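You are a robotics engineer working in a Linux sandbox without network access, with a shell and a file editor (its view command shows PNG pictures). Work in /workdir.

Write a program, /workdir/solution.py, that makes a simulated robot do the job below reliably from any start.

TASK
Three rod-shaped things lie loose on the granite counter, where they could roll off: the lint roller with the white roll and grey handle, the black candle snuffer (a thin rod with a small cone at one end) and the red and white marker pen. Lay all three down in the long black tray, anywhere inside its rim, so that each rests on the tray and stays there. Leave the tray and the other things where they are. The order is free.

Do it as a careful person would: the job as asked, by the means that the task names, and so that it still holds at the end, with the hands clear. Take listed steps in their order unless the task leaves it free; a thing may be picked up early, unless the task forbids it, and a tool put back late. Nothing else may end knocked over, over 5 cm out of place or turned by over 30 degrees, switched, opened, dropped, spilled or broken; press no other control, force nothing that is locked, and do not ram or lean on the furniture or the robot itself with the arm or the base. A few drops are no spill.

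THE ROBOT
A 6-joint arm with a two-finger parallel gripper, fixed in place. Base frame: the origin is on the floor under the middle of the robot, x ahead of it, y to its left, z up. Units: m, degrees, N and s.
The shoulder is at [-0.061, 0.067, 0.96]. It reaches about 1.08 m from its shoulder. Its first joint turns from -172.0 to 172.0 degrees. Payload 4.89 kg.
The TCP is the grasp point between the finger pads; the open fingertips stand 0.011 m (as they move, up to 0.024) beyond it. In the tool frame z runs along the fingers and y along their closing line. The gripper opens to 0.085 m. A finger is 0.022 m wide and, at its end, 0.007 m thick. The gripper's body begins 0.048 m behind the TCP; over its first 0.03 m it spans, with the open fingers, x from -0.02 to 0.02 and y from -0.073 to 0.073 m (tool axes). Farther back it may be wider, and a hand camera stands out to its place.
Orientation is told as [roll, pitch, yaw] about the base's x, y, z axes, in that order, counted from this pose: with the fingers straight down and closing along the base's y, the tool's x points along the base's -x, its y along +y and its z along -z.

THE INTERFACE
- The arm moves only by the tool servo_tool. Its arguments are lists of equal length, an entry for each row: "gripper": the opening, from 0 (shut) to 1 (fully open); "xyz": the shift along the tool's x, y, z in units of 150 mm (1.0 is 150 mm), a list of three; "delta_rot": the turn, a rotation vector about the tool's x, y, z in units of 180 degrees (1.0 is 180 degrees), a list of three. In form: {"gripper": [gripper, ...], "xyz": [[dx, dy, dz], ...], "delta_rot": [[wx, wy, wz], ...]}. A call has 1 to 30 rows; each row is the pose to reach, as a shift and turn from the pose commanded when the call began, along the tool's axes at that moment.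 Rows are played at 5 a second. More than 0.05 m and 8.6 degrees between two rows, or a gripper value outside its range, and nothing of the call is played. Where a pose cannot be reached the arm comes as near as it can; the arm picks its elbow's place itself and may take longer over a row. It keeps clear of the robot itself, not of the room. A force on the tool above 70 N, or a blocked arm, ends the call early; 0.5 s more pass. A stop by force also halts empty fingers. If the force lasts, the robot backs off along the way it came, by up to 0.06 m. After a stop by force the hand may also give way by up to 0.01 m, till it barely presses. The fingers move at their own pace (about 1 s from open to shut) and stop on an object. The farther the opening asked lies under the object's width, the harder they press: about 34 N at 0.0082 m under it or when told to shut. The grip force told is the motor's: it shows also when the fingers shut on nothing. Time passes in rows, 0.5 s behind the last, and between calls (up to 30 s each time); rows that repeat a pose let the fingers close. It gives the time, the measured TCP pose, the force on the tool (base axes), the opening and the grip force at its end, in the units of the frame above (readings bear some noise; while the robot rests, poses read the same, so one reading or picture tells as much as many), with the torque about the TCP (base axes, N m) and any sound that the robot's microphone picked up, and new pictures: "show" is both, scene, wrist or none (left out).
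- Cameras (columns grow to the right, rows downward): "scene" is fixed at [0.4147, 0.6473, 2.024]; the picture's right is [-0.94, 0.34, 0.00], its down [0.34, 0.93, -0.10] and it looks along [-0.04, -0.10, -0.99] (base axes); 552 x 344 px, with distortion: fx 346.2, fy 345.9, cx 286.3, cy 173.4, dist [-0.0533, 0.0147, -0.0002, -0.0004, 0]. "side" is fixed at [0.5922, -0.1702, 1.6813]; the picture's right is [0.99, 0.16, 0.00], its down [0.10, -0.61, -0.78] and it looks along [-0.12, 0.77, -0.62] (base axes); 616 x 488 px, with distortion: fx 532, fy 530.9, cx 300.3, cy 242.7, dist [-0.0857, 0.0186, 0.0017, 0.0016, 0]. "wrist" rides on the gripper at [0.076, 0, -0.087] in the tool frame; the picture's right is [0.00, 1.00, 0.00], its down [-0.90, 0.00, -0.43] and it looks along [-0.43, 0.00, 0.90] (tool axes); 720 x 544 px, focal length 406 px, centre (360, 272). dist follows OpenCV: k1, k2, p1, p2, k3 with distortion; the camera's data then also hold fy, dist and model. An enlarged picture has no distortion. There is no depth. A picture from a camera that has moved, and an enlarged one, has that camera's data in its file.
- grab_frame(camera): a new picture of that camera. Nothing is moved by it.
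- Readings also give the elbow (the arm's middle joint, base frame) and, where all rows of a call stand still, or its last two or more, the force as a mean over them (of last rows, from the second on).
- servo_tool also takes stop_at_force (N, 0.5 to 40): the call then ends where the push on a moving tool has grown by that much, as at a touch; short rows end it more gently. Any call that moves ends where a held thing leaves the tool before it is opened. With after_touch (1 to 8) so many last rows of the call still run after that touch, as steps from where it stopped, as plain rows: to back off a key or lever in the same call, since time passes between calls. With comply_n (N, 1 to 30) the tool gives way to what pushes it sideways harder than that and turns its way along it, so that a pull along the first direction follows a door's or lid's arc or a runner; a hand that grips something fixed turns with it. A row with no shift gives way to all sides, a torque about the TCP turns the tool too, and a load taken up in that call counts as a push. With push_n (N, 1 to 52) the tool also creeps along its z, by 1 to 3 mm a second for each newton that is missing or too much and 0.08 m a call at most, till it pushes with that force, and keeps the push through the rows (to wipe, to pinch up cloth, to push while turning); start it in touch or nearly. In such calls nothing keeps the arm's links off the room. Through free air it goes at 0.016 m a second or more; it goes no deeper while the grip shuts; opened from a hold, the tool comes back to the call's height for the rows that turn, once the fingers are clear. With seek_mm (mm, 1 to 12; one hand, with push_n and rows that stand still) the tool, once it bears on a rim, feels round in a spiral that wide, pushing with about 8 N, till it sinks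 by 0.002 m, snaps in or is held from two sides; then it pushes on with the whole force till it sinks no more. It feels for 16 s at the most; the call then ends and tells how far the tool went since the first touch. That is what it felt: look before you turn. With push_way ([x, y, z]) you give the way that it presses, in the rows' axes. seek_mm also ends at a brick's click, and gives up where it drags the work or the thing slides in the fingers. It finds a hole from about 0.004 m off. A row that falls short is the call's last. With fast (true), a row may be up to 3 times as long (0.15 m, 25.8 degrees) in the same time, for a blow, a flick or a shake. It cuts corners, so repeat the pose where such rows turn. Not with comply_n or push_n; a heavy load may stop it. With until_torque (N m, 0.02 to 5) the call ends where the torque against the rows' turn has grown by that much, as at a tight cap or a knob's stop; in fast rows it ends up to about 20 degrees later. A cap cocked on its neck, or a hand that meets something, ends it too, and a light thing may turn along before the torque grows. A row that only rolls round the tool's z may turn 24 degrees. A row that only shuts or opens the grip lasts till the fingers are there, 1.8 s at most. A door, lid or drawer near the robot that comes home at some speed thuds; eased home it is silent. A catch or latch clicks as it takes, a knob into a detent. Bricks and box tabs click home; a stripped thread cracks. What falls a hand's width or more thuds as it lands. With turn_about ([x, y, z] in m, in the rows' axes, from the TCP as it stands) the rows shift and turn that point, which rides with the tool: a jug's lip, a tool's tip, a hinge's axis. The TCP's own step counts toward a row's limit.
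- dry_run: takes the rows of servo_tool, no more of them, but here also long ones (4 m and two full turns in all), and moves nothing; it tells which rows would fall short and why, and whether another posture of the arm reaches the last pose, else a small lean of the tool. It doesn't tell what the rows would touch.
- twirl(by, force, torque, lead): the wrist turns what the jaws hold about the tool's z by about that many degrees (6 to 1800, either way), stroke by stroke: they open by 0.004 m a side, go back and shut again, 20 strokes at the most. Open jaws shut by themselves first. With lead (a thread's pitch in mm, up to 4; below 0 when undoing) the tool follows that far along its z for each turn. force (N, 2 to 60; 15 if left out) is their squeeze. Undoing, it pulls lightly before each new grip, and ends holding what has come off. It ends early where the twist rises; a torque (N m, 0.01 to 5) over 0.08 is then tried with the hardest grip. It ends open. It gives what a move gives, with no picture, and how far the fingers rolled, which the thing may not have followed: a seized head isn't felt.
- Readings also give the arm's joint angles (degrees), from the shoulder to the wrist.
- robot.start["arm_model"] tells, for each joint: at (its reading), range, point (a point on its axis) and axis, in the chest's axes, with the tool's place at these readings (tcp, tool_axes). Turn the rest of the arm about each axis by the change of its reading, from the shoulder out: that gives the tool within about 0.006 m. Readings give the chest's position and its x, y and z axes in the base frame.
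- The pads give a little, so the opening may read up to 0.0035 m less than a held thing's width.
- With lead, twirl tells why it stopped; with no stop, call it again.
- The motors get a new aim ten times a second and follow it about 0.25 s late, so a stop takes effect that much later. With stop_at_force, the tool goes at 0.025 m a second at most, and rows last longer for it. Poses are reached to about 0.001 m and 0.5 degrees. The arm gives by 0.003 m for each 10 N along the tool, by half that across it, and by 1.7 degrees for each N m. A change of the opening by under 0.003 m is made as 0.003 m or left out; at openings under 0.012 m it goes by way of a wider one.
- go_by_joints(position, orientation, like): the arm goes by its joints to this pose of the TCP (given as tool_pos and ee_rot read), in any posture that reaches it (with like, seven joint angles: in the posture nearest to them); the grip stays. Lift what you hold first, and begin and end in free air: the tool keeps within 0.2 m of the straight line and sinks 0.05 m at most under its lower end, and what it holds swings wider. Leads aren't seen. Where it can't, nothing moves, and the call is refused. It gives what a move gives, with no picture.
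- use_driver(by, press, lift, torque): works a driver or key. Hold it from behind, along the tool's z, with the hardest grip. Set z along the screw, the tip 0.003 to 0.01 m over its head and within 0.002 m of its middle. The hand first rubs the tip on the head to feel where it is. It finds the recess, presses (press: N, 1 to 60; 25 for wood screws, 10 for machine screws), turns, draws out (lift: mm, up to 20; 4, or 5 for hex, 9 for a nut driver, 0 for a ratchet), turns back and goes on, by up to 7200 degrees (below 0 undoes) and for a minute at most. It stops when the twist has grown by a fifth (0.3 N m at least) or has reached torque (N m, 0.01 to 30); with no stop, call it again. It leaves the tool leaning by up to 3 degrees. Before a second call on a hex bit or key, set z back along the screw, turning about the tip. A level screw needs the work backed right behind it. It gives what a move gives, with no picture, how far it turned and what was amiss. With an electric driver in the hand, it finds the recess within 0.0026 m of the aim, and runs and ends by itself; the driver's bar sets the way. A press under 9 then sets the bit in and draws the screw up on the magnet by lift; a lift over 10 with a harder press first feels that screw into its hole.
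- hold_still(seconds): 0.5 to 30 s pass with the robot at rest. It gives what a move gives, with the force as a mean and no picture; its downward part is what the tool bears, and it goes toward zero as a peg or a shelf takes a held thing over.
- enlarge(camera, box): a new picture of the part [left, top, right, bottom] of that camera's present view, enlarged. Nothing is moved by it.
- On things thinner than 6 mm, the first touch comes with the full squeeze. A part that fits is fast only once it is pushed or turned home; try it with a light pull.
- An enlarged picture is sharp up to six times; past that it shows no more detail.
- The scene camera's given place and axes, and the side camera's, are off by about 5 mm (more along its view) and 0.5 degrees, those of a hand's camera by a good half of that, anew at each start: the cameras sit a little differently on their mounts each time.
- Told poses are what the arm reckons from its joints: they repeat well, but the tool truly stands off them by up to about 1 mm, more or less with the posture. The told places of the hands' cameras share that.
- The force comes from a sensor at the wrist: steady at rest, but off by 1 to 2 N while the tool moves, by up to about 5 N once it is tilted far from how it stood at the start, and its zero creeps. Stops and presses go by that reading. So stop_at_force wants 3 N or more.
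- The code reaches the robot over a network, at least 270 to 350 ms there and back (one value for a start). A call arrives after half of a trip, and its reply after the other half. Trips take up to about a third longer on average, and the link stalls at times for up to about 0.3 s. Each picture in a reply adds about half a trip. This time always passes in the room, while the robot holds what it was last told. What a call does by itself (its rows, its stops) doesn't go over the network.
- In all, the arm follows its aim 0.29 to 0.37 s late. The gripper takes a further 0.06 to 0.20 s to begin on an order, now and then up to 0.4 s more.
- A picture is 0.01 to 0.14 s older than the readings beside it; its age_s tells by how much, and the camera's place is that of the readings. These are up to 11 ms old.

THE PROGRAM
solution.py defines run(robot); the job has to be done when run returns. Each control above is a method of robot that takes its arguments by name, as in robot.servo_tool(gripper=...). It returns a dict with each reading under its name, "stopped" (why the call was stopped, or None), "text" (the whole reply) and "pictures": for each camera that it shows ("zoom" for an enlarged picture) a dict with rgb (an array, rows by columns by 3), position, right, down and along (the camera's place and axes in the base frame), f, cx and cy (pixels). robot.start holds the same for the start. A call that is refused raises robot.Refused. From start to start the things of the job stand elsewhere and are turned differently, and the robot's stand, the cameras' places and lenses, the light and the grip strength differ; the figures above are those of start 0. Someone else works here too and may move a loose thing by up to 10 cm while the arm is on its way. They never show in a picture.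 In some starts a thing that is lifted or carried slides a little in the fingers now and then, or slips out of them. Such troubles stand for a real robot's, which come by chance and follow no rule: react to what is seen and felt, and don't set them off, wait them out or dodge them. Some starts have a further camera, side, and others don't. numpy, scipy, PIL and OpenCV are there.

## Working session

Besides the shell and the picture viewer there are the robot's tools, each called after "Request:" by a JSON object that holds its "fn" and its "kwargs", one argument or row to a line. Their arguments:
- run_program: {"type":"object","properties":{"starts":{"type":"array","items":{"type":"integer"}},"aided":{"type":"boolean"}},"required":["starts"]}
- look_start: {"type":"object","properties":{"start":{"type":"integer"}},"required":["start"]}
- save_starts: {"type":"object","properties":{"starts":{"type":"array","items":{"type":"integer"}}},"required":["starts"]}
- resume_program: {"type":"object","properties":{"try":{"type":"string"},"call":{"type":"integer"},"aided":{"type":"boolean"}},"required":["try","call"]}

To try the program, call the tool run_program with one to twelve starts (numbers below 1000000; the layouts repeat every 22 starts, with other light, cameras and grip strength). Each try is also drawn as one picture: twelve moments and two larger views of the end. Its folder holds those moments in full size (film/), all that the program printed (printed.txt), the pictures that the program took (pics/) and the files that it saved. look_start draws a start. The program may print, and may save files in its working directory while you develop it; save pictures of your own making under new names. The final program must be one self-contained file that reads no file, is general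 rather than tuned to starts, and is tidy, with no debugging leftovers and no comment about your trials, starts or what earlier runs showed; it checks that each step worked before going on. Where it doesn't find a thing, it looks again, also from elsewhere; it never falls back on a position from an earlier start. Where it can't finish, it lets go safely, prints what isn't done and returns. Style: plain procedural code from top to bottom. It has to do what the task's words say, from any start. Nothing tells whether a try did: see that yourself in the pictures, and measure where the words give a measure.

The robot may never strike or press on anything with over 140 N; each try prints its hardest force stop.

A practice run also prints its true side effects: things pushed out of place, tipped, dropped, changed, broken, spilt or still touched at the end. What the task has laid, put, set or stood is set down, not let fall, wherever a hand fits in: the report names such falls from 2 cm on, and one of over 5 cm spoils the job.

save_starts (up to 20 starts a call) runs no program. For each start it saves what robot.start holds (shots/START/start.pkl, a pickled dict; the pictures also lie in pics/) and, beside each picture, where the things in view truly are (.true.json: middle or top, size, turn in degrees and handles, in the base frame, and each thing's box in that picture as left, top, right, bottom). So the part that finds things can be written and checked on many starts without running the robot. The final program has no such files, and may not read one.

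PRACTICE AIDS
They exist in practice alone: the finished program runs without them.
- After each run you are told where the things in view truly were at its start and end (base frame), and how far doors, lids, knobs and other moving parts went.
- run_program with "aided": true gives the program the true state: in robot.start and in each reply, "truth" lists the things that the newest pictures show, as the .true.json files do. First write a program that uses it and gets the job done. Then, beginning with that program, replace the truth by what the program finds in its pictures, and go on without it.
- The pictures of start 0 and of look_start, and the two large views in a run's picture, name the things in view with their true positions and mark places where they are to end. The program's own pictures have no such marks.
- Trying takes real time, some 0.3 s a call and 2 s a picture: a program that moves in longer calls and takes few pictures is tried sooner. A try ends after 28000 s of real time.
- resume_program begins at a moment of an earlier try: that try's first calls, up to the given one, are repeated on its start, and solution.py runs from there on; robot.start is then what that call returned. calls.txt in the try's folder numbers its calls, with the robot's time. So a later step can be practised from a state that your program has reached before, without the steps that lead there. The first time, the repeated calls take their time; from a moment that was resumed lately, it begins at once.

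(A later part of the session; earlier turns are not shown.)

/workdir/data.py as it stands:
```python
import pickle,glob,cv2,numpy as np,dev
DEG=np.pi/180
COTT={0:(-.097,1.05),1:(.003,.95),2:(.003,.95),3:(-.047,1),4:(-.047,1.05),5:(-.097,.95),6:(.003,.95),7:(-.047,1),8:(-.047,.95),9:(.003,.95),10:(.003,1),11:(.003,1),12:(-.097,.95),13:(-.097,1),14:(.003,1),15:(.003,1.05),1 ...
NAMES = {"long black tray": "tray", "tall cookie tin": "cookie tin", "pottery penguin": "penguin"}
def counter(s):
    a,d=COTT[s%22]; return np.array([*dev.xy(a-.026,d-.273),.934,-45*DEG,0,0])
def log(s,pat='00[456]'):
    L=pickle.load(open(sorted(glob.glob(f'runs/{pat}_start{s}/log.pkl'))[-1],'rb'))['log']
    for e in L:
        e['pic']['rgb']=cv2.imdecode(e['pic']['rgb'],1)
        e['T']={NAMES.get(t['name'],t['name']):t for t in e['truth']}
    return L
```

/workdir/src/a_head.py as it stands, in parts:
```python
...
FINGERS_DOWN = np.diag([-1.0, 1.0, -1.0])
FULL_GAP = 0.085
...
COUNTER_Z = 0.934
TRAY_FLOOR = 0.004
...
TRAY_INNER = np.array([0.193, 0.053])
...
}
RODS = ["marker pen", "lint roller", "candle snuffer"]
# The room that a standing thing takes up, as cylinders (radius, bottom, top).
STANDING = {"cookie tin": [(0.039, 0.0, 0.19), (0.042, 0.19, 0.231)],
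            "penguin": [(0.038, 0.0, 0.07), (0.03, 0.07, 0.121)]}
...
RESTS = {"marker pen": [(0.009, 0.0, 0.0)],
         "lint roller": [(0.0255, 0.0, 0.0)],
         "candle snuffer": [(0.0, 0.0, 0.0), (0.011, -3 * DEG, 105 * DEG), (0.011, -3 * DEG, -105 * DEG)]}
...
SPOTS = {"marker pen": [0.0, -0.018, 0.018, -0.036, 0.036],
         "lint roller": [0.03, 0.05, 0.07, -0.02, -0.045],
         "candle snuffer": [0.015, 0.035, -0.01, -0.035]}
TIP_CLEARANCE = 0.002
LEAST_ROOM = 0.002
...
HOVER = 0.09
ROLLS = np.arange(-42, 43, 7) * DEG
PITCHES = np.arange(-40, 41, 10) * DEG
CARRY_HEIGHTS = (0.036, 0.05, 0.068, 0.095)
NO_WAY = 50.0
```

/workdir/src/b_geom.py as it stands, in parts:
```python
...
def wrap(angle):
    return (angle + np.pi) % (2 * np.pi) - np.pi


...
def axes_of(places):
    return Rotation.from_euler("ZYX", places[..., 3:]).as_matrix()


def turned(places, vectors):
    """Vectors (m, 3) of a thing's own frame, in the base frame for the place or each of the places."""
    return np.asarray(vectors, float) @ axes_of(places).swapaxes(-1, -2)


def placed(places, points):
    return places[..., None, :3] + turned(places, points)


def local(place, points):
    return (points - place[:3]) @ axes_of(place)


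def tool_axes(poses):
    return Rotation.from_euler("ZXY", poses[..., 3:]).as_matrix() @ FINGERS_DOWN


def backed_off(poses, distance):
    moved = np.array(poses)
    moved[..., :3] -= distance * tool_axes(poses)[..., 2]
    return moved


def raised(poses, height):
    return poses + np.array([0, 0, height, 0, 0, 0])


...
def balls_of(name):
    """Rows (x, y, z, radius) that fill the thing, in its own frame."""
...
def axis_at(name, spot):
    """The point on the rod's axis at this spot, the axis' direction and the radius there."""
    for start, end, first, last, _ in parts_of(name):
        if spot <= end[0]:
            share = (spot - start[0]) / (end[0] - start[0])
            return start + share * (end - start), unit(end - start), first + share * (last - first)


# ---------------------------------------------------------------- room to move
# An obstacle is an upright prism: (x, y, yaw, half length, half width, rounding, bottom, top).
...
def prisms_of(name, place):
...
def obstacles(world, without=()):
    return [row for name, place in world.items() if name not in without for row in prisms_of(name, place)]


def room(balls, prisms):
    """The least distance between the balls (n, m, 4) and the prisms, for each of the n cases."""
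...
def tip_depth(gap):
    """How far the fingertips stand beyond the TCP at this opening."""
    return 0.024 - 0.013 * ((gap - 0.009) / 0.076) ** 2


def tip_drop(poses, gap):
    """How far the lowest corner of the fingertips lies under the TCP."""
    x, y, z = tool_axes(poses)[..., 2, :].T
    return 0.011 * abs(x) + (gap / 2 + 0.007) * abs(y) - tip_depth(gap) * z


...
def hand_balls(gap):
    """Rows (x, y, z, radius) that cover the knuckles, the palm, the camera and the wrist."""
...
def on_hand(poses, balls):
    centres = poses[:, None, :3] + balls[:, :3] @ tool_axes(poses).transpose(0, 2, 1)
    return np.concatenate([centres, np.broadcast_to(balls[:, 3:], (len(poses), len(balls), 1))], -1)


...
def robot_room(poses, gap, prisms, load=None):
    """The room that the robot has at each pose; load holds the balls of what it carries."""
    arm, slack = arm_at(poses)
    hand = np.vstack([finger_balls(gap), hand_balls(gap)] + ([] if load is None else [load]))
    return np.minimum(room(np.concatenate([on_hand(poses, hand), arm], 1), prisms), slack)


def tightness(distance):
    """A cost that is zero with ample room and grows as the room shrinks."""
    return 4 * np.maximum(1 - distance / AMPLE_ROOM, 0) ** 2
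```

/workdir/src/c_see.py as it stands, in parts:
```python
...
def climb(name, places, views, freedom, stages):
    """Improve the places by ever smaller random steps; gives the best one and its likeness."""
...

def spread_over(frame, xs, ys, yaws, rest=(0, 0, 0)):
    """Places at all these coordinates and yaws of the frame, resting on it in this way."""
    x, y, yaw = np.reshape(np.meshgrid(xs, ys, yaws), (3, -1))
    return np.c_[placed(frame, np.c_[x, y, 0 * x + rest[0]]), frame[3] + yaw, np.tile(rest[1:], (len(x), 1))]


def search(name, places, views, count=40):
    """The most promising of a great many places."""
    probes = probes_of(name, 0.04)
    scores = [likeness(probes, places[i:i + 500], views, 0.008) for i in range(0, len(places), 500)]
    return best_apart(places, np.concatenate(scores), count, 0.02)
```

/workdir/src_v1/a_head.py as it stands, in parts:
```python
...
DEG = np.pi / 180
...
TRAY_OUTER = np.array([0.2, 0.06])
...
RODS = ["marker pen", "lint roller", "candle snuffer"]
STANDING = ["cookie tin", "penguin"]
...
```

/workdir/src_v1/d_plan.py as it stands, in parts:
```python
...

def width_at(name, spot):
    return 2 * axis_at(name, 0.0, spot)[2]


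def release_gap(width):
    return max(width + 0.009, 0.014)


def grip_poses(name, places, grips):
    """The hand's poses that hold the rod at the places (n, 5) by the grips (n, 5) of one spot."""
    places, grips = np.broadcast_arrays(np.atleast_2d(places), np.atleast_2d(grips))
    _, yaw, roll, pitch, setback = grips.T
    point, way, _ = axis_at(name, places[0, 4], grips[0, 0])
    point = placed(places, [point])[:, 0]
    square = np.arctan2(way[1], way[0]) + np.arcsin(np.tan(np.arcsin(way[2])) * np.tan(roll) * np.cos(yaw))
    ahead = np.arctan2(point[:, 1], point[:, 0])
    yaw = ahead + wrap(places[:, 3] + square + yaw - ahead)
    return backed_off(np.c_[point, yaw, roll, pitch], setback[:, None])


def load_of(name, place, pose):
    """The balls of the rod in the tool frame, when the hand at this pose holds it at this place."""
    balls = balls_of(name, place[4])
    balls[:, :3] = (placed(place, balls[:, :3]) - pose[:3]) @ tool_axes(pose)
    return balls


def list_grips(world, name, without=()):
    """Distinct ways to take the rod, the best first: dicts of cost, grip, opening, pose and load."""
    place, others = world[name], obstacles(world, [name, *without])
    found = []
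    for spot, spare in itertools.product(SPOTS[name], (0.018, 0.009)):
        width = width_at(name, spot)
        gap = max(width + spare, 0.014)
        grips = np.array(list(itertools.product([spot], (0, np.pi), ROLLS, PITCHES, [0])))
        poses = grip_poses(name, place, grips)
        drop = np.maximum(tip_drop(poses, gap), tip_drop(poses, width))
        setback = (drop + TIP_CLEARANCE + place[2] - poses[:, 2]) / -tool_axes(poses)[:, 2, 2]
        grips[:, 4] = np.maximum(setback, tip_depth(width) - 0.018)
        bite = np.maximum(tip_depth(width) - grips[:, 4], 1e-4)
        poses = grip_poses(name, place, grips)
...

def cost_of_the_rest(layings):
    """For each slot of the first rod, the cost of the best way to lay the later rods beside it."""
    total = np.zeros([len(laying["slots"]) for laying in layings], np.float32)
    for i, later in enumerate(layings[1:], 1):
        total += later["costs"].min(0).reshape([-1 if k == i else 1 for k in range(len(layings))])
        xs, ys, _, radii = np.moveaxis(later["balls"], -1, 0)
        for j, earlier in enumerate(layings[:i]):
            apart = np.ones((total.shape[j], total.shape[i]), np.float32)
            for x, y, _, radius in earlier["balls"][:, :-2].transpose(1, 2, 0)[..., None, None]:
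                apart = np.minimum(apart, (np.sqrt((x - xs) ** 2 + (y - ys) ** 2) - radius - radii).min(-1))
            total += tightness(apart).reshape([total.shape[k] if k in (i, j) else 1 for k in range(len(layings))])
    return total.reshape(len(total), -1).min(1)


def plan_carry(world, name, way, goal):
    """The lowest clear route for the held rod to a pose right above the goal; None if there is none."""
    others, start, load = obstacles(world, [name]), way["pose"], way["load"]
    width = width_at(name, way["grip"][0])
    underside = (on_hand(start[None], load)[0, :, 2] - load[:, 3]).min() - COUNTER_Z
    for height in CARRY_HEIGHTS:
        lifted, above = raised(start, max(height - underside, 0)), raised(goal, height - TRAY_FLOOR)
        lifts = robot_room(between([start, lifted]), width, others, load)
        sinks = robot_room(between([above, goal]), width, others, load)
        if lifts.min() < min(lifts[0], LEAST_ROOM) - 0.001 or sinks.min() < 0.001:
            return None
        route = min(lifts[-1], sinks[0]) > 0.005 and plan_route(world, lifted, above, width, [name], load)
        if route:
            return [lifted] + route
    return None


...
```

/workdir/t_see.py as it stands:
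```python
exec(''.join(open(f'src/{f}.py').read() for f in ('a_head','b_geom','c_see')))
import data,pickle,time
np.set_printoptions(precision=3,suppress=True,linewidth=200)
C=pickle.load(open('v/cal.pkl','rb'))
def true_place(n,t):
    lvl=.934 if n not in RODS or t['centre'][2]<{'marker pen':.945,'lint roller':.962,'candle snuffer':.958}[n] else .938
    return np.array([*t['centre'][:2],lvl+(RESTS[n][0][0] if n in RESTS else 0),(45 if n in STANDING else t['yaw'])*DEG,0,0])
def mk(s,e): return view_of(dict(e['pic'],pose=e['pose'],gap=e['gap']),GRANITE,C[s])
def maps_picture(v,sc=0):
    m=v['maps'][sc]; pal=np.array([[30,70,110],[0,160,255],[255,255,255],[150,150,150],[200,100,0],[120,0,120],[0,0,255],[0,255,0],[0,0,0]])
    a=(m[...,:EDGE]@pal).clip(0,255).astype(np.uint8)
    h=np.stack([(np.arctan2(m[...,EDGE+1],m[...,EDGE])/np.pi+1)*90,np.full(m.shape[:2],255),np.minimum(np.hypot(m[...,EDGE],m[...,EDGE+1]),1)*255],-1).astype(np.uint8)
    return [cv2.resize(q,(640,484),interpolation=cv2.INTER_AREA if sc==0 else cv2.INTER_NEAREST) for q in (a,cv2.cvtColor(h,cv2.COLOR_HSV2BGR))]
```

```bash
cd /workdir && export OMP_NUM_THREADS=1 OPENBLAS_NUM_THREADS=1 && cat > q7.py <<'E'
exec(open('t_see.py').read())
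import sys
ST=[(.008,40),(.004,12),(.002,4),(.001,2)]
def best(n,G,V): return climb(n,search(n,G,V),V,[1,1,0,0 if n in STANDING else 6 if n=='tray' else 12,0,0],ST)
for s in map(int,sys.argv[1:]):
    L=data.log(s); c=data.counter(s)
    for tag,E in (('first',L[:3]),('last',L[-3:])):
        V=[mk(s,e) for e in E]; T={}
        for e in (L[:3] if tag=='first' else L): T.update(e['T'])
        out=f'{s:2d} {tag:5s}'
        for n in ['tray',*STANDING,*RODS]:
            tp=true_place(n,T[n])
            yaws=[0] if n in STANDING else np.arange(0,180 if n=='tray' else 360,10)*DEG
            G=spread_over(c,np.arange(-.42,.55,.014),np.arange(0,.42,.014),yaws,RESTS.get(n,[(0,0,0)])[0])
            if n in RODS: G[:,2]+=.004*(abs(local(true_place('tray',T['tray']),G[:,:3])[:,:2])<TRAY_OUTER).all(1)
            p,sc=best(n,G,V)
            far=np.linalg.norm(G[:,:2]-tp[:2],axis=1)>(.12 if n!='tray' else .2)
            q,sf=best(n,G[far],V)
            e=local(tp,p[:3])[:2]*1000
            out+=f' | {n[:4]} {sc:.2f}/{sf:.2f} {e[0]:5.1f} {e[1]:5.1f}'
        print(out,flush=True)
E
(python q7.py 0 1 2 3 4 5 6 7 8 9 10 > /tmp/a.txt & python q7.py 11 12 13 14 15 16 17 18 19 20 21 > /tmp/b.txt; wait; cat /tmp/a.txt /tmp/b.txt | sort -k2,2 -s)
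```

```text
 0 first | tray 1.06/0.70   1.7   1.2 | cook 0.96/0.41  -1.2  -2.0 | peng 0.57/0.29  -0.1  -2.5 | mark 1.36/0.58  -0.4   1.3 | lint 1.10/0.63   0.4  -0.6 | cand 1.20/0.89  -0.5   0.4
 1 first | tray 1.06/0.68   0.5  -0.2 | cook 0.94/0.42  -1.4  -2.7 | peng 0.54/0.33  -0.4  -3.9 | mark 1.39/0.50  -0.3   0.3 | lint 1.01/0.62  -0.6   1.1 | cand 1.27/0.87   0.7   0.5
 2 first | tray 1.05/0.76   0.9   1.0 | cook 0.97/0.42  -0.6  -1.1 | peng 0.58/0.32  -0.0  -2.2 | mark 1.35/0.55   0.4   1.3 | lint 1.13/0.63  -0.4  -0.2 | cand 1.28/0.87   0.2  -0.2
 3 first | tray 1.09/0.80   0.2  -0.4 | cook 0.76/0.27  -2.7   0.2 | peng 0.53/0.30   1.7   1.8 | mark 1.12/0.55   0.3  -0.3 | lint 0.68/0.53  -1.6  -2.2 | cand 1.25/0.83   1.6   0.1
 4 first | tray 1.04/0.64   1.5   1.5 | cook 0.90/0.41  -0.8  -2.1 | peng 0.52/0.28   0.0  -1.0 | mark 1.31/0.53  -0.5   1.7 | lint 1.08/0.58   0.7  -1.4 | cand 1.17/0.85  -0.0   0.5
 5 first | tray 0.99/0.66  -0.7   0.9 | cook 0.94/0.40  -0.4  -2.0 | peng 0.60/0.33  -0.1  -3.5 | mark 1.35/0.54  -0.2   1.6 | lint 0.82/0.59  -1.5  -0.1 | cand 1.27/0.90   0.5   0.3
 6 first | tray 1.04/0.66   2.4   0.5 | cook 0.93/0.40  -1.2  -2.1 | peng 0.55/0.30  -0.6  -2.3 | mark 1.32/0.63  -0.6   1.3 | lint 0.90/0.68  -1.1  -0.3 | cand 1.25/0.87   0.7  -0.1
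 7 first | tray 1.02/0.70   1.2   1.4 | cook 0.90/0.37  -1.6  -0.8 | peng 0.56/0.25  -1.5   0.9 | mark 1.42/0.69   0.9   1.8 | lint 1.04/0.77   0.9   1.0 | cand 1.29/0.84  -0.4  -0.0
 8 first | tray 1.05/0.76   3.3   1.6 | cook 0.90/0.38  -1.6  -2.8 | peng 0.54/0.28  -0.5  -3.9 | mark 1.37/0.67   2.0   0.7 | lint 1.03/0.72  -0.7   2.1 | cand 1.29/0.86   1.6   0.4
 9 first | tray 1.03/0.74  -1.4   1.2 | cook 0.91/0.31  -0.7  -1.4 | peng 0.55/0.30   0.2  -0.0 | mark 1.28/0.71  -0.7   1.5 | lint 0.92/0.42   1.8   0.1 | cand 1.29/0.87   0.1   0.2
10 first | tray 1.06/0.64  -0.1   0.6 | cook 0.89/0.39  -1.8  -3.1 | peng 0.52/0.29  -0.9  -3.8 | mark 1.36/0.66   0.5   0.5 | lint 1.04/0.72  -0.3   1.9 | cand 1.20/0.87   0.1  -0.4
11 first | tray 1.06/0.75   2.2   1.6 | cook 1.01/0.44  -1.1  -1.3 | peng 0.53/0.29  -0.9   0.3 | mark 1.42/0.60  -0.3   2.0 | lint 0.68/0.45  -0.9  -0.1 | cand 1.32/0.84  -0.0  -0.2
12 first | tray 1.05/0.64   1.7   1.5 | cook 0.94/0.41   0.0  -1.5 | peng 0.57/0.28   0.9  -2.7 | mark 1.27/0.63   0.7   1.8 | lint 1.07/0.58   0.3   0.2 | cand 1.29/0.87  -1.3   0.9
13 first | tray 1.01/0.66   0.3   0.1 | cook 0.91/0.45  -2.9  -2.5 | peng 0.51/0.33  -1.5  -2.7 | mark 1.18/0.55  -1.0   1.1 | lint 1.08/0.59   0.5  -2.1 | cand 1.23/0.85   0.5  -0.2
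14 first | tray 1.02/0.71   1.4   2.4 | cook 0.96/0.40  -1.2  -1.6 | peng 0.55/0.31  -0.8  -0.7 | mark 1.29/0.57  -0.3   1.7 | lint 1.12/0.64  -0.2  -0.5 | cand 1.33/0.88   0.4   0.5
15 first | tray 1.03/0.69   1.9   1.6 | cook 0.93/0.40  -0.9  -1.1 | peng 0.52/0.28  -0.4  -2.0 | mark 1.25/0.52  -0.1   1.0 | lint 1.04/0.60   0.4  -0.5 | cand 1.20/0.85  -0.0   0.2
16 first | tray 1.02/0.69   1.0   0.9 | cook 0.95/0.41  -1.0  -0.8 | peng 0.60/0.31  -0.5  -1.2 | mark 1.34/0.54  -0.9   1.9 | lint 1.15/0.64  -0.7  -0.6 | cand 1.31/0.87  -0.1  -0.2
17 first | tray 1.00/0.65   1.3   0.6 | cook 0.91/0.40  -1.6  -1.5 | peng 0.58/0.29  -0.7  -1.7 | mark 1.35/0.54   1.0   2.0 | lint 1.14/0.71   1.6   1.3 | cand 1.21/0.88  -1.0  -0.7
18 first | tray 1.02/0.70   0.6   0.5 | cook 0.91/0.35  -1.4  -1.1 | peng 0.56/0.29  -0.5  -2.5 | mark 1.17/0.51  -1.0   2.0 | lint 0.85/0.28   0.0  -0.2 | cand 1.22/0.86   0.0  -1.7
19 first | tray 1.01/0.70   1.7  -0.3 | cook 0.89/0.40  -2.6  -1.2 | peng 0.53/0.29  -0.1  -2.5 | mark 1.20/0.56  -1.0   2.4 | lint 1.07/0.58   0.0  -2.1 | cand 1.18/0.86  -1.3  -1.2
20 first | tray 1.05/0.65   2.0   1.2 | cook 0.94/0.40  -1.2  -1.7 | peng 0.59/0.30   0.2  -2.9 | mark 1.40/0.57   0.5   1.7 | lint 1.12/0.64  -0.2  -0.5 | cand 1.24/0.88  -0.5   0.4
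21 first | tray 1.06/0.76   2.2   1.0 | cook 0.96/0.43  -1.1  -1.8 | peng 0.58/0.51  -0.5  -2.5 | mark 1.45/0.62   0.6   0.9 | lint 1.17/0.68   0.6  -0.2 | cand 1.30/0.90   0.6   0.6
 0 last  | tray 0.84/0.63  -0.7   0.8 | cook 0.92/0.41  -1.3  -1.8 | peng 0.58/0.58 -138.0  82.6 | mark 1.13/0.58  -0.3   2.2 | lint 0.97/0.67   0.5   0.8 | cand 0.85/0.84 -116.1 -18.6
 1 last  | tray 0.90/0.66  -0.0  -0.8 | cook 0.90/0.41  -0.9  -2.7 | peng 0.52/0.45   9.7  -3.6 | mark 1.21/0.52   0.5   0.4 | lint 0.91/0.62  -0.7   1.6 | cand 0.91/0.87   0.5  -0.1
 2 last  | tray 0.90/0.71   0.6   0.8 | cook 0.90/0.42  -1.0  -1.0 | peng 0.50/0.38  -0.2   1.3 | mark 1.28/0.57   0.6   1.1 | lint 0.83/0.68  -0.7  -1.2 | cand 0.84/0.80  -0.2  -1.4
 3 last  | tray 0.97/0.61   0.4  -0.1 | cook 0.71/0.32  -2.4  -0.0 | peng 0.51/0.34   2.8   2.8 | mark 0.98/0.59   0.5   0.0 | lint 0.92/0.50  -0.4  -3.4 | cand 0.82/0.82 -189.0   0.8
 4 last  | tray 0.89/0.67   1.1   1.3 | cook 0.87/0.41  -1.0  -1.5 | peng 0.43/0.37   2.4   0.8 | mark 1.18/0.55  -0.1   1.2 | lint 0.76/0.60   0.1  -1.4 | cand 0.86/0.87 -205.6  -2.5
 5 last  | tray 0.95/0.64  -0.8   1.1 | cook 0.91/0.43  -0.8  -1.8 | peng 0.58/0.58 -133.3  98.1 | mark 1.18/0.55   0.2   1.7 | lint 0.94/0.65   0.1   0.3 | cand 0.95/0.95 -122.6 -17.1
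 6 last  | tray 0.91/0.64   2.3   0.2 | cook 0.89/0.46  -0.9  -2.1 | peng 0.58/0.45   9.6  -3.3 | mark 1.24/0.60  -0.1   1.8 | lint 0.82/0.62   0.8  -1.2 | cand 0.87/0.82   0.4   0.2
 7 last  | tray 0.89/0.63  -1.7   0.8 | cook 0.86/0.44  -1.4  -0.4 | peng 0.52/0.52 -139.2 104.6 | mark 1.17/0.62   0.7   2.5 | lint 0.95/0.66   0.3   1.5 | cand 0.86/0.87 -121.4 -17.4
 8 last  | tray 0.83/0.65   2.8   1.0 | cook 0.84/0.42  -1.0  -2.6 | peng 0.45/0.45 -134.8  94.0 | mark 1.25/0.60   1.3  -0.7 | lint 0.80/0.56  -1.2   1.0 | cand 0.91/0.77   1.4   0.9
 9 last  | tray 0.90/0.64  -0.9   0.3 | cook 0.88/0.46  -1.0  -1.0 | peng 0.70/0.52   3.7  -0.7 | mark 0.58/0.59 -54.1  78.3 | lint 0.91/0.63   0.0   0.4 | cand 0.81/0.78 -17.1 -74.4
10 last  | tray 0.88/0.67  -0.2   0.1 | cook 0.86/0.47  -1.9  -3.3 | peng 0.49/0.45   0.3  -0.3 | mark 1.20/0.56   0.7   0.3 | lint 0.92/0.65  -0.3   0.8 | cand 0.86/0.86 -123.1 -17.3
11 last  | tray 0.91/0.73   2.0   0.6 | cook 0.96/0.44  -0.9  -1.5 | peng 0.44/0.35  -0.7   0.7 | mark 0.79/0.63   0.3   0.9 | lint 0.91/0.79  -0.2  -0.3 | cand 0.82/0.81  52.0 -24.7
12 last  | tray 0.92/0.67   2.2   2.0 | cook 0.87/0.44  -0.4  -1.7 | peng 0.55/0.41   7.5  -1.3 | mark 1.19/0.62  -0.2   0.6 | lint 0.80/0.64   0.5   1.0 | cand 0.84/0.82 -116.1 -13.5
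13 last  | tray 0.92/0.66   2.2  -0.2 | cook 0.86/0.43  -2.9  -2.1 | peng 0.47/0.30  -0.6   0.8 | mark 1.20/0.52  -1.3   2.2 | lint 0.79/0.57   1.7  -0.7 | cand 0.79/0.85  26.8  78.8
14 last  | tray 0.91/0.68   1.8   0.8 | cook 0.91/0.42  -0.8  -1.4 | peng 0.58/0.44  10.6  -2.9 | mark 1.24/0.57  -0.1   1.0 | lint 0.83/0.55   0.8   0.1 | cand 0.88/0.84  -0.8   0.2
15 last  | tray 0.79/0.64  -1.4   1.4 | cook 0.87/0.39  -0.8  -1.3 | peng 0.45/0.34  -2.0   0.5 | mark 1.26/0.50  -0.4   0.7 | lint 0.87/0.62   0.4  -0.2 | cand 0.90/0.87 -82.6  18.0
16 last  | tray 0.90/0.68   1.1   0.8 | cook 0.91/0.43  -0.8  -1.6 | peng 0.51/0.44   0.6   2.0 | mark 1.29/0.62  -1.0   0.8 | lint 0.84/0.74  -0.9  -0.4 | cand 0.88/0.88 -202.1 -100.7
17 last  | tray 0.85/0.62  -0.5   0.1 | cook 0.89/0.40  -1.1  -1.3 | peng 0.51/0.51 -135.1 102.9 | mark 1.20/0.53   1.0   1.6 | lint 0.89/0.64   0.4   0.9 | cand 0.95/0.87  -1.5  -0.0
18 last  | tray 0.82/0.61  -1.2   0.3 | cook 0.84/0.38  -1.0  -1.1 | peng 0.49/0.48   0.9   0.4 | mark 1.04/0.52   0.3   1.8 | lint 0.82/0.59   0.3   2.2 | cand 0.84/0.85 -119.4 -17.7
19 last  | tray 0.77/0.64   1.4  -0.3 | cook 0.83/0.38  -1.8  -1.2 | peng 0.50/0.38  -1.9   0.7 | mark 1.21/0.53  -0.3   0.6 | lint 0.81/0.62  -0.2  -2.4 | cand 0.89/0.89 -89.5  19.1
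20 last  | tray 0.88/0.64   1.9   0.8 | cook 0.87/0.42  -1.3  -1.8 | peng 0.55/0.46   1.0   1.2 | mark 1.28/0.63   0.3   1.3 | lint 0.84/0.64  -0.2   0.5 | cand 0.84/0.83 -53.8  19.9
21 last  | tray 0.91/0.67   2.0   0.5 | cook 0.93/0.48  -0.9  -1.6 | peng 0.53/0.43  -0.1   0.0 | mark 1.32/0.61   0.7   1.6 | lint 0.89/0.84   0.8   0.4 | cand 0.90/0.86 -90.4  16.5
```

```bash
cd /workdir && export OMP_NUM_THREADS=1 OPENBLAS_NUM_THREADS=1 && cat > q8.py <<'E'
exec(open('t_see.py').read())
import sys
rows=[]
for a in sys.argv[1:]:
    s,k=map(int,a.split(':')); e=data.log(s)[k]; v=mk(s,e)
    im=cv2.resize((255*(e['pic']['rgb'][...,::-1]/255)**.6).astype(np.uint8),(640,484),interpolation=cv2.INTER_AREA)
    rows.append(np.hstack([im,*maps_picture(v)]))
cv2.imwrite('v/a.png',np.vstack(rows))
E
python q8.py 0:-2 0:-3 13:-2
```

```text
(no output)
```

View /workdir/v/a.png

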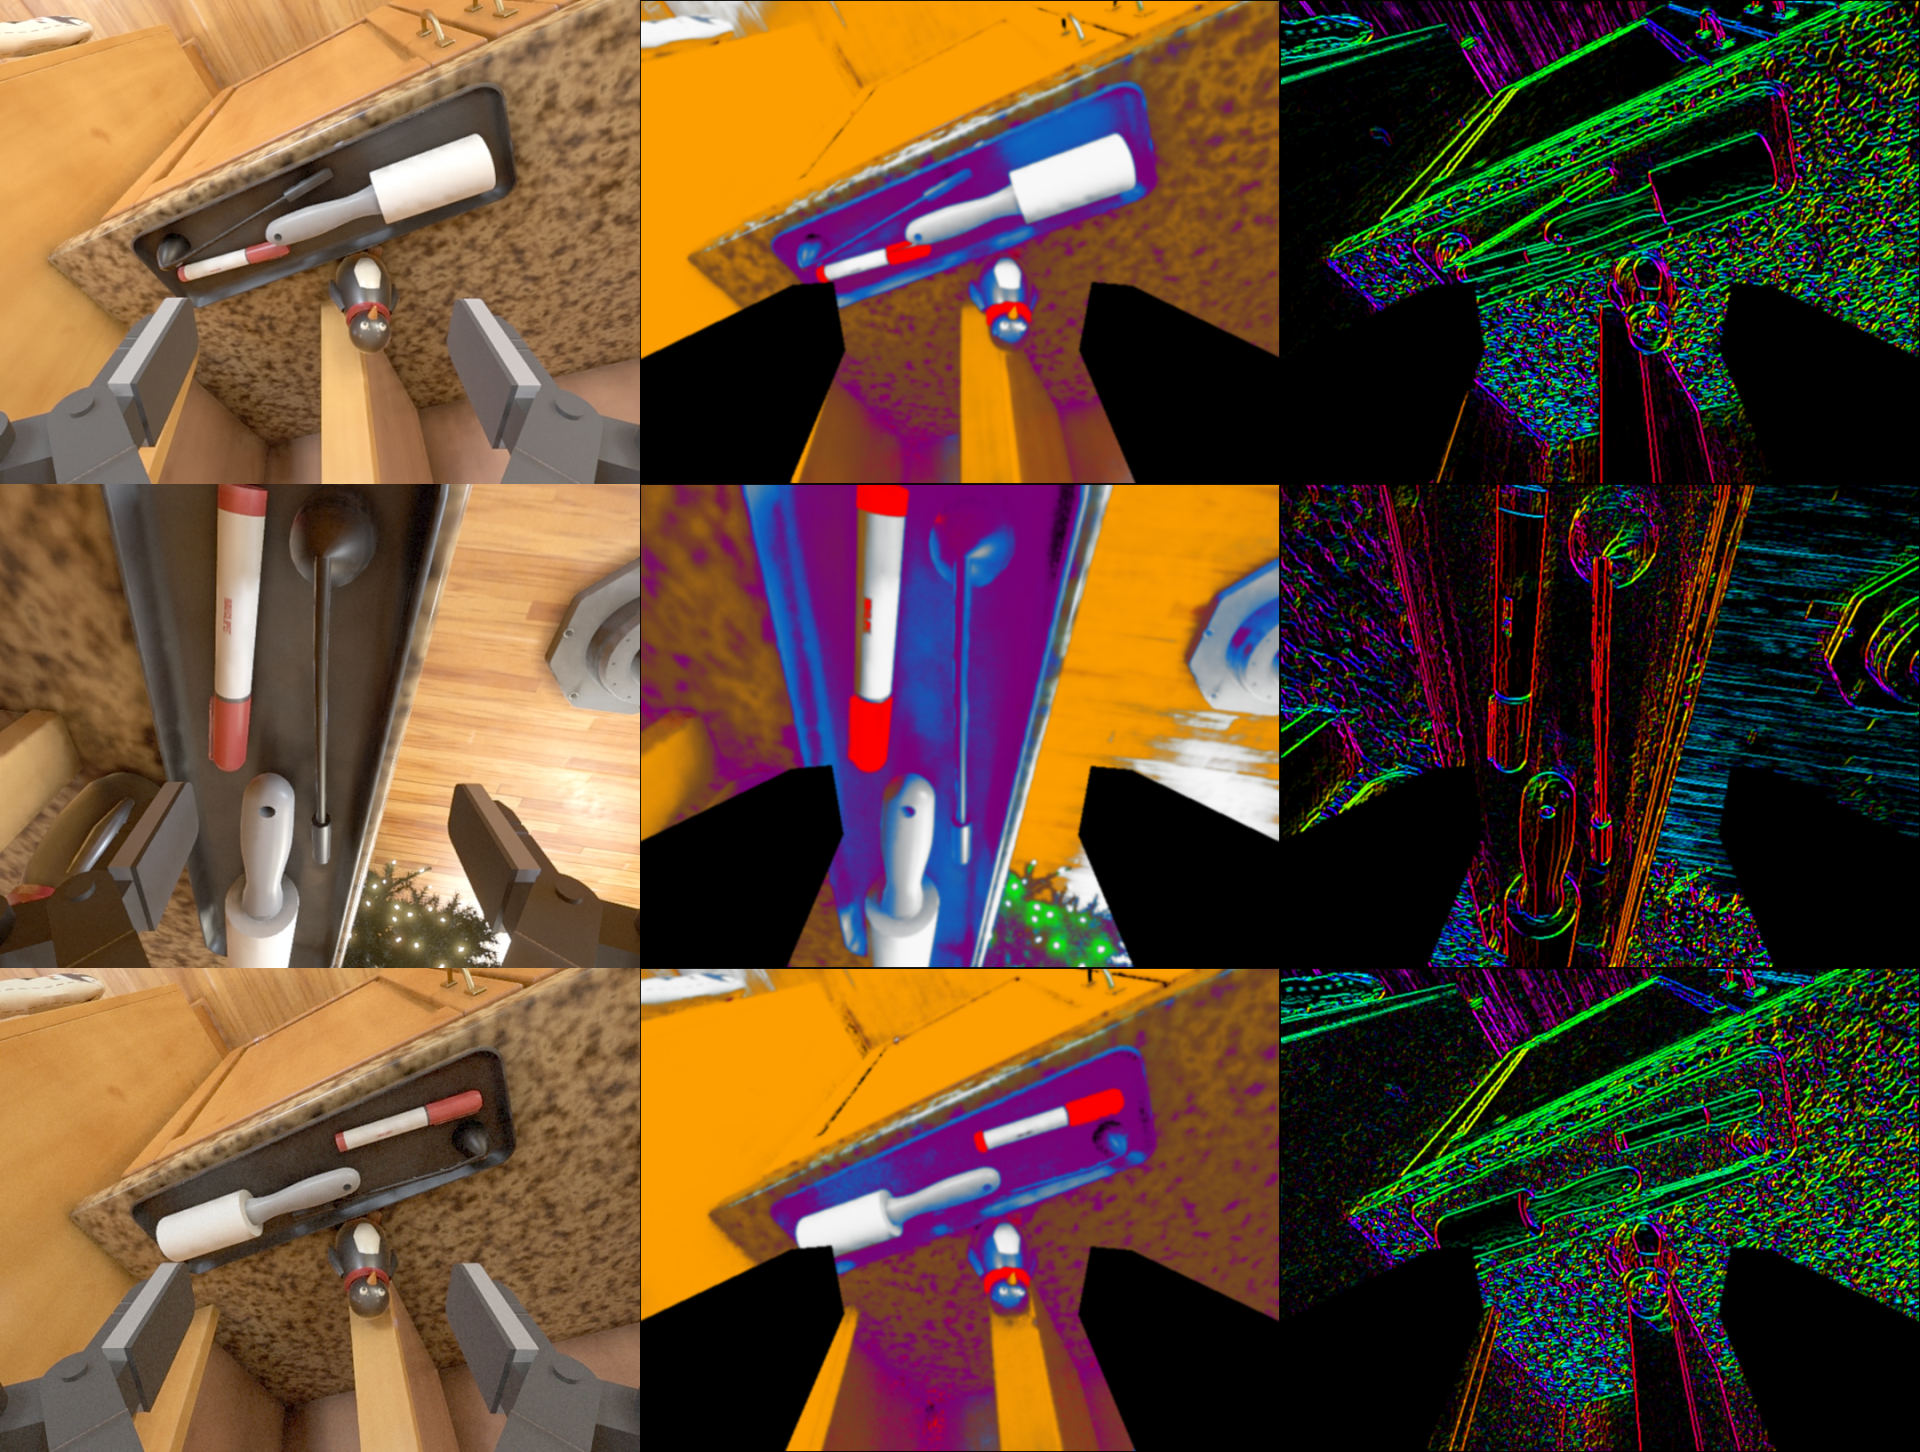

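```bash
cd /workdir && export OMP_NUM_THREADS=1 OPENBLAS_NUM_THREADS=1 && python - <<'E'
s=open('src/d_plan.py').read()
a=s.index('def width_at'); b=s.index('def cost_of_the_rest')
s=s[:a]+'''def width_at(name, spot):
    return 2 * axis_at(name, spot)[2]


def release_gap(width):
    return max(width + 0.009, 0.014)


def facing_out(poses):
    """The same poses, with their yaws counted near the direction in which the arm reaches."""
    ahead = np.arctan2(poses[..., 1], poses[..., 0])
    poses[..., 3] = ahead + wrap(poses[..., 3] - ahead)
    return poses


def grip_poses(name, place, grips):
    """The hand's poses that hold the rod at its place by the grips (n, 5) of one spot."""
    _, yaw, roll, pitch, setback = grips.T
    point, way, _ = axis_at(name, grips[0, 0])
    x, y, z = turned(place, way)
    square = np.arctan2(y, x) + np.arcsin(np.clip(z / np.hypot(x, y) * np.tan(roll) * np.cos(yaw), -1, 1))
    poses = np.c_[np.tile(placed(place, [point]), (len(grips), 1)), square + yaw, roll, pitch]
    return backed_off(facing_out(poses), setback[:, None])


def poses_for(slots, place, pose):
    """The hand's poses that bring a thing to the slots, if at this pose it holds it at this place."""
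    turn = axes_of(slots) @ axes_of(place).T
    angles = Rotation.from_matrix(turn @ tool_axes(pose) @ FINGERS_DOWN).as_euler("ZXY")
    return facing_out(np.c_[slots[:, :3] + turn @ (pose[:3] - place[:3]), angles])


def load_of(name, place, pose):
    """The balls of the rod in the tool frame, when the hand at this pose holds it at this place."""
    balls = balls_of(name)
    balls[:, :3] = (placed(place, balls[:, :3]) - pose[:3]) @ tool_axes(pose)
    return balls


def list_grips(world, name, without=()):
    """Distinct ways to take the rod, the best first: dicts of cost, grip, opening, pose and load."""
    place, others = world[name], obstacles(world, [name, *without])
    found = []
    for spot, spare in itertools.product(SPOTS[name], (0.018, 0.009)):
        width = width_at(name, spot)
        gap = max(width + spare, 0.014)
        grips = np.array(list(itertools.product([spot], (0, np.pi), ROLLS, PITCHES, [0])))
        poses = grip_poses(name, place, grips)
        lowest = poses[:, 2] - np.maximum(tip_drop(poses, gap), tip_drop(poses, width))
        setback = (ground_under(world, poses) + TIP_CLEARANCE - lowest) / -tool_axes(poses)[:, 2, 2]
        grips[:, 4] = np.maximum(setback, tip_depth(width) - 0.018)
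        bite = np.maximum(tip_depth(width) - grips[:, 4], 1e-4)
        poses = grip_poses(name, place, grips)
        free = np.min([robot_room(backed_off(poses, back), gap, others) for back in (0, 0.02, 0.045)]
                      + [robot_room(backed_off(poses, HOVER), FULL_GAP, others),
                         robot_room(raised(poses, CARRY_HEIGHTS[0]), width, others),
                         room(on_hand(poses, hand_balls(gap)), prisms_of(name, place))], 0)
        cost = (tightness(free) + 25 * abs(spot - SPOTS[name][0]) + 60 * (0.018 - spare) + 0.006 / bite
                + 3 * grips[:, 2] ** 2 + 2 * grips[:, 3] ** 2)
        found += [{"name": name, "cost": cost[i], "grip": grips[i], "width": width, "gap": gap, "pose": poses[i]}
                  for i in np.flatnonzero((free > LEAST_ROOM) & (bite > 0.0025))]
    distinct = []
    for way in sorted(found, key=lambda way: way["cost"]):
        if len(distinct) < 24 and all(abs(way["grip"] - other["grip"]).dot([0, 1, 1.2, 1, 0]) > 0.16 for other in distinct):
            distinct.append(dict(way, load=load_of(name, place, way["pose"])))
    return distinct


def list_slots(world, name, others):
    """Places for the rod in the tray, its balls and the fingertips' at each, and what each place costs."""
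    balls = balls_of(name)
    reach = TRAY_INNER[0] - (abs(balls[:, 0]) + balls[:, 3]).max() - 0.016
    yaws = np.add.outer((0, 180), (-6, -3, 0, 3, 6)).ravel() * DEG
    slots = spread_over(raised(world["tray"], TRAY_FLOOR), np.linspace(-reach, reach, 5), np.linspace(-0.03, 0.03, 11),
                        yaws, nearest_rest(name, world[name]))
    point, _, radius = axis_at(name, SPOTS[name][0])
    beside = np.outer((-1, 1), Rotation.from_euler("x", -slots[0, 5]).apply([0, radius + 0.005, 0]))
    balls = np.vstack([balls, np.c_[point + beside, (0.008, 0.008)]])
    balls = np.concatenate([placed(slots, balls[:, :3]), np.tile(balls[:, 3:], (len(slots), 1, 1))], -1)
    free = room(balls, others)
    cost = tightness(free)
    if name == "lint roller":
        cost -= 4 * np.linalg.norm(slots[:, :2] - world[name][:2], axis=1)
    fit = free >= min(0.006, free.max() - 0.002)
    return slots[fit], balls[fit].astype(np.float32), cost[fit]


def list_layings(world, name, ways, others):
    """What it costs to lay the rod in each slot by each way of holding it, and the hand's pose for that."""
    slots, balls, slot_cost = list_slots(world, name, others)
    held, costs, poses = [], [], []
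    for way in ways:
        lean = way["grip"][2] * np.cos(way["grip"][1])
        for spin in sorted({0, lean, 2 * lean}) if name in ROUND else [0]:
            pose = poses_for(slots, world[name] + [0, 0, 0, 0, 0, spin], way["pose"])
            free = np.minimum(robot_room(pose, release_gap(way["width"]), others, way["load"]),
                              robot_room(raised(pose, CARRY_HEIGHTS[1]), way["width"], others))
            cost = way["cost"] + slot_cost + tightness(free) + 3 * pose[:, 4] ** 2 + 0.3 * abs(pose[:, 3] - way["pose"][3])
            clear = pose[:, 2] - tip_drop(pose, release_gap(way["width"])) > COUNTER_Z + TRAY_FLOOR
            held.append(way)
            costs.append(np.where(clear & (free > LEAST_ROOM), cost, NO_WAY))
            poses.append(pose)
    return {"slots": slots, "balls": balls, "ways": held, "costs": np.array(costs), "poses": np.array(poses)}


'''+s[b:]
s=s.replace('''def plan_carry(world, name, way, goal):
    """The lowest clear route for the held rod to a pose right above the goal; None if there is none."""
    others, start, load = obstacles(world, [name]), way["pose"], way["load"]
    width = width_at(name, way["grip"][0])
''','''def plan_carry(world, way, goal):
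    """The lowest clear route for the held rod to a pose right above the goal; None if there is none."""
    name, start, load, width = way["name"], way["pose"], way["load"], way["width"]
    others = obstacles(world, [name])
''').replace("plan_carry(world, name, way, goal)","plan_carry(world, way, goal)")
s=s.replace("raised(start, max(height - underside, 0))","raised(start, max(height - underside, 0.015))")
open('src/d_plan.py','w').write(s)

s=open('src/a_head.py').read()
s=s.replace("CARRY_HEIGHTS = (0.036, 0.05, 0.068, 0.095)","CARRY_HEIGHTS = (0.04, 0.05, 0.068, 0.095)")
s=s.replace('RODS = ["marker pen", "lint roller", "candle snuffer"]\n','RODS = ["marker pen", "lint roller", "candle snuffer"]\nROUND = ["marker pen", "lint roller"]\n')
s+='''
# Poses of the hand to look from, in the counter's frame: (x, y, height, yaw, pitch), angles in degrees.
LOOKOUTS = [(0.12, -0.03, 0.3, 0, -20), (-0.14, -0.03, 0.3, 0, -20), (-0.05, 0.02, 0.3, -55, -12),
            (0.16, 0.02, 0.3, 55, -12), (0.36, -0.01, 0.28, 0, -10)]
FURTHER_LOOKOUTS = [(0.3, 0.04, 0.2, -35, 0), (0.1, 0.1, 0.2, 0, -25), (-0.1, 0.0, 0.3, 45, -20),
                    (-0.33, -0.05, 0.3, -10, -12)]
'''
open('src/a_head.py','w').write(s)

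s=open('src/c_see.py').read()
a=s.index('def spread_over'); b=s.index('def search')
sp=s[a:b]; s=s[:a]+s[b:]
open('src/c_see.py','w').write(s)
s=open('src/b_geom.py').read()
s=s.replace('''# ---------------------------------------------------------------- room to move''',sp+'''def nearest_rest(name, place):
    return min(RESTS[name], key=lambda rest: abs(wrap(rest[2] - place[5])))


def ground_under(world, places):
    """The height of the counter or of the tray's floor under each of the places."""
    over_tray = (abs(local(world["tray"], places[..., :3])[..., :2]) < TRAY_OUTER).all(-1)
    return COUNTER_Z + TRAY_FLOOR * over_tray


def lies_in_tray(world, name):
    """Whether the rod rests on the tray's floor, all of it inside the rim."""
    place, balls = world[name], balls_of(name)
    height, tilt, _ = nearest_rest(name, place)
    inside = abs(local(world["tray"], placed(place, balls[:, :3]))[:, :2]) + 0.5 * balls[:, 3:] < TRAY_INNER
    return inside.all() and place[2] - height < COUNTER_Z + TRAY_FLOOR + 0.005 and abs(place[4] - tilt) < 4 * DEG


# ---------------------------------------------------------------- room to move''')
open('src/b_geom.py','w').write(s)
E
cat t_plan.py
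```

```text
import time,sys
exec(''.join(open(f'src/{f}.py').read() for f in ('a_head','b_geom','d_plan')))
import dev
np.set_printoptions(precision=3,suppress=True,linewidth=200)
def true_world(s):
    d,th=dev.load(s); r=dev.ref(s)
    w={}
    P=lambda a,dd,yaw=0: np.array([*dev.xy(r[0]+a,r[1]+dd),COUNTER_Z,yaw,0])
    w['counter']=P(-.294,-.073,-45*DEG); w['cookie tin']=P(-.56,.051); w['penguin']=P(-.018,.0976)
    t=th['black tray']; w['tray']=np.array([*t['top'][:2],COUNTER_Z,t['yaw']*DEG,0])
    for n in RODS: w[n]=np.array([*th[n]['centre'][:2],COUNTER_Z,th[n]['yaw']*DEG,0])
    return w
if __name__=='__main__':
  for s in map(int,sys.argv[1:]):
    w=true_world(s); todo=list(RODS)
    for n in RODS:
        t=time.time(); todo.remove(n)
        p=plan_transfer(w,n,list_grips(w,n),todo)
        if p is None: print(s,n,'NONE',len(list_grips(w,n))); continue
        g=p['grip']; pose=p['pose']; sl=p['slot']
        print(s,n[:6],f'c={p["cost"]:.1f} s={g[0]:.3f} roll={g[2]/DEG:.0f} pitch={g[3]/DEG:.0f} bite={tip_depth(width_at(n,g[0]))-g[4]:.4f} gap={p["gap"]:.3f} yaw {pose[3]/DEG:.0f}->{p["goal"][3]/DEG:.0f} r{p["goal"][4]/DEG:.0f} slot',local(w['tray'],sl[:3])[:2],f'{wrap(sl[3]-w["tray"][3])/DEG:.0f} h={max(q[2] for q in p["route"])-pose[2]:.3f} n={len(p["route"])} free={room(np.c_[placed(sl,balls_of(n)[:,:3]),balls_of(n)[:,3]][None],obstacles(w,[n]+todo))[0]:.4f} t={time.time()-t:.1f}')
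        w[n]=sl
```

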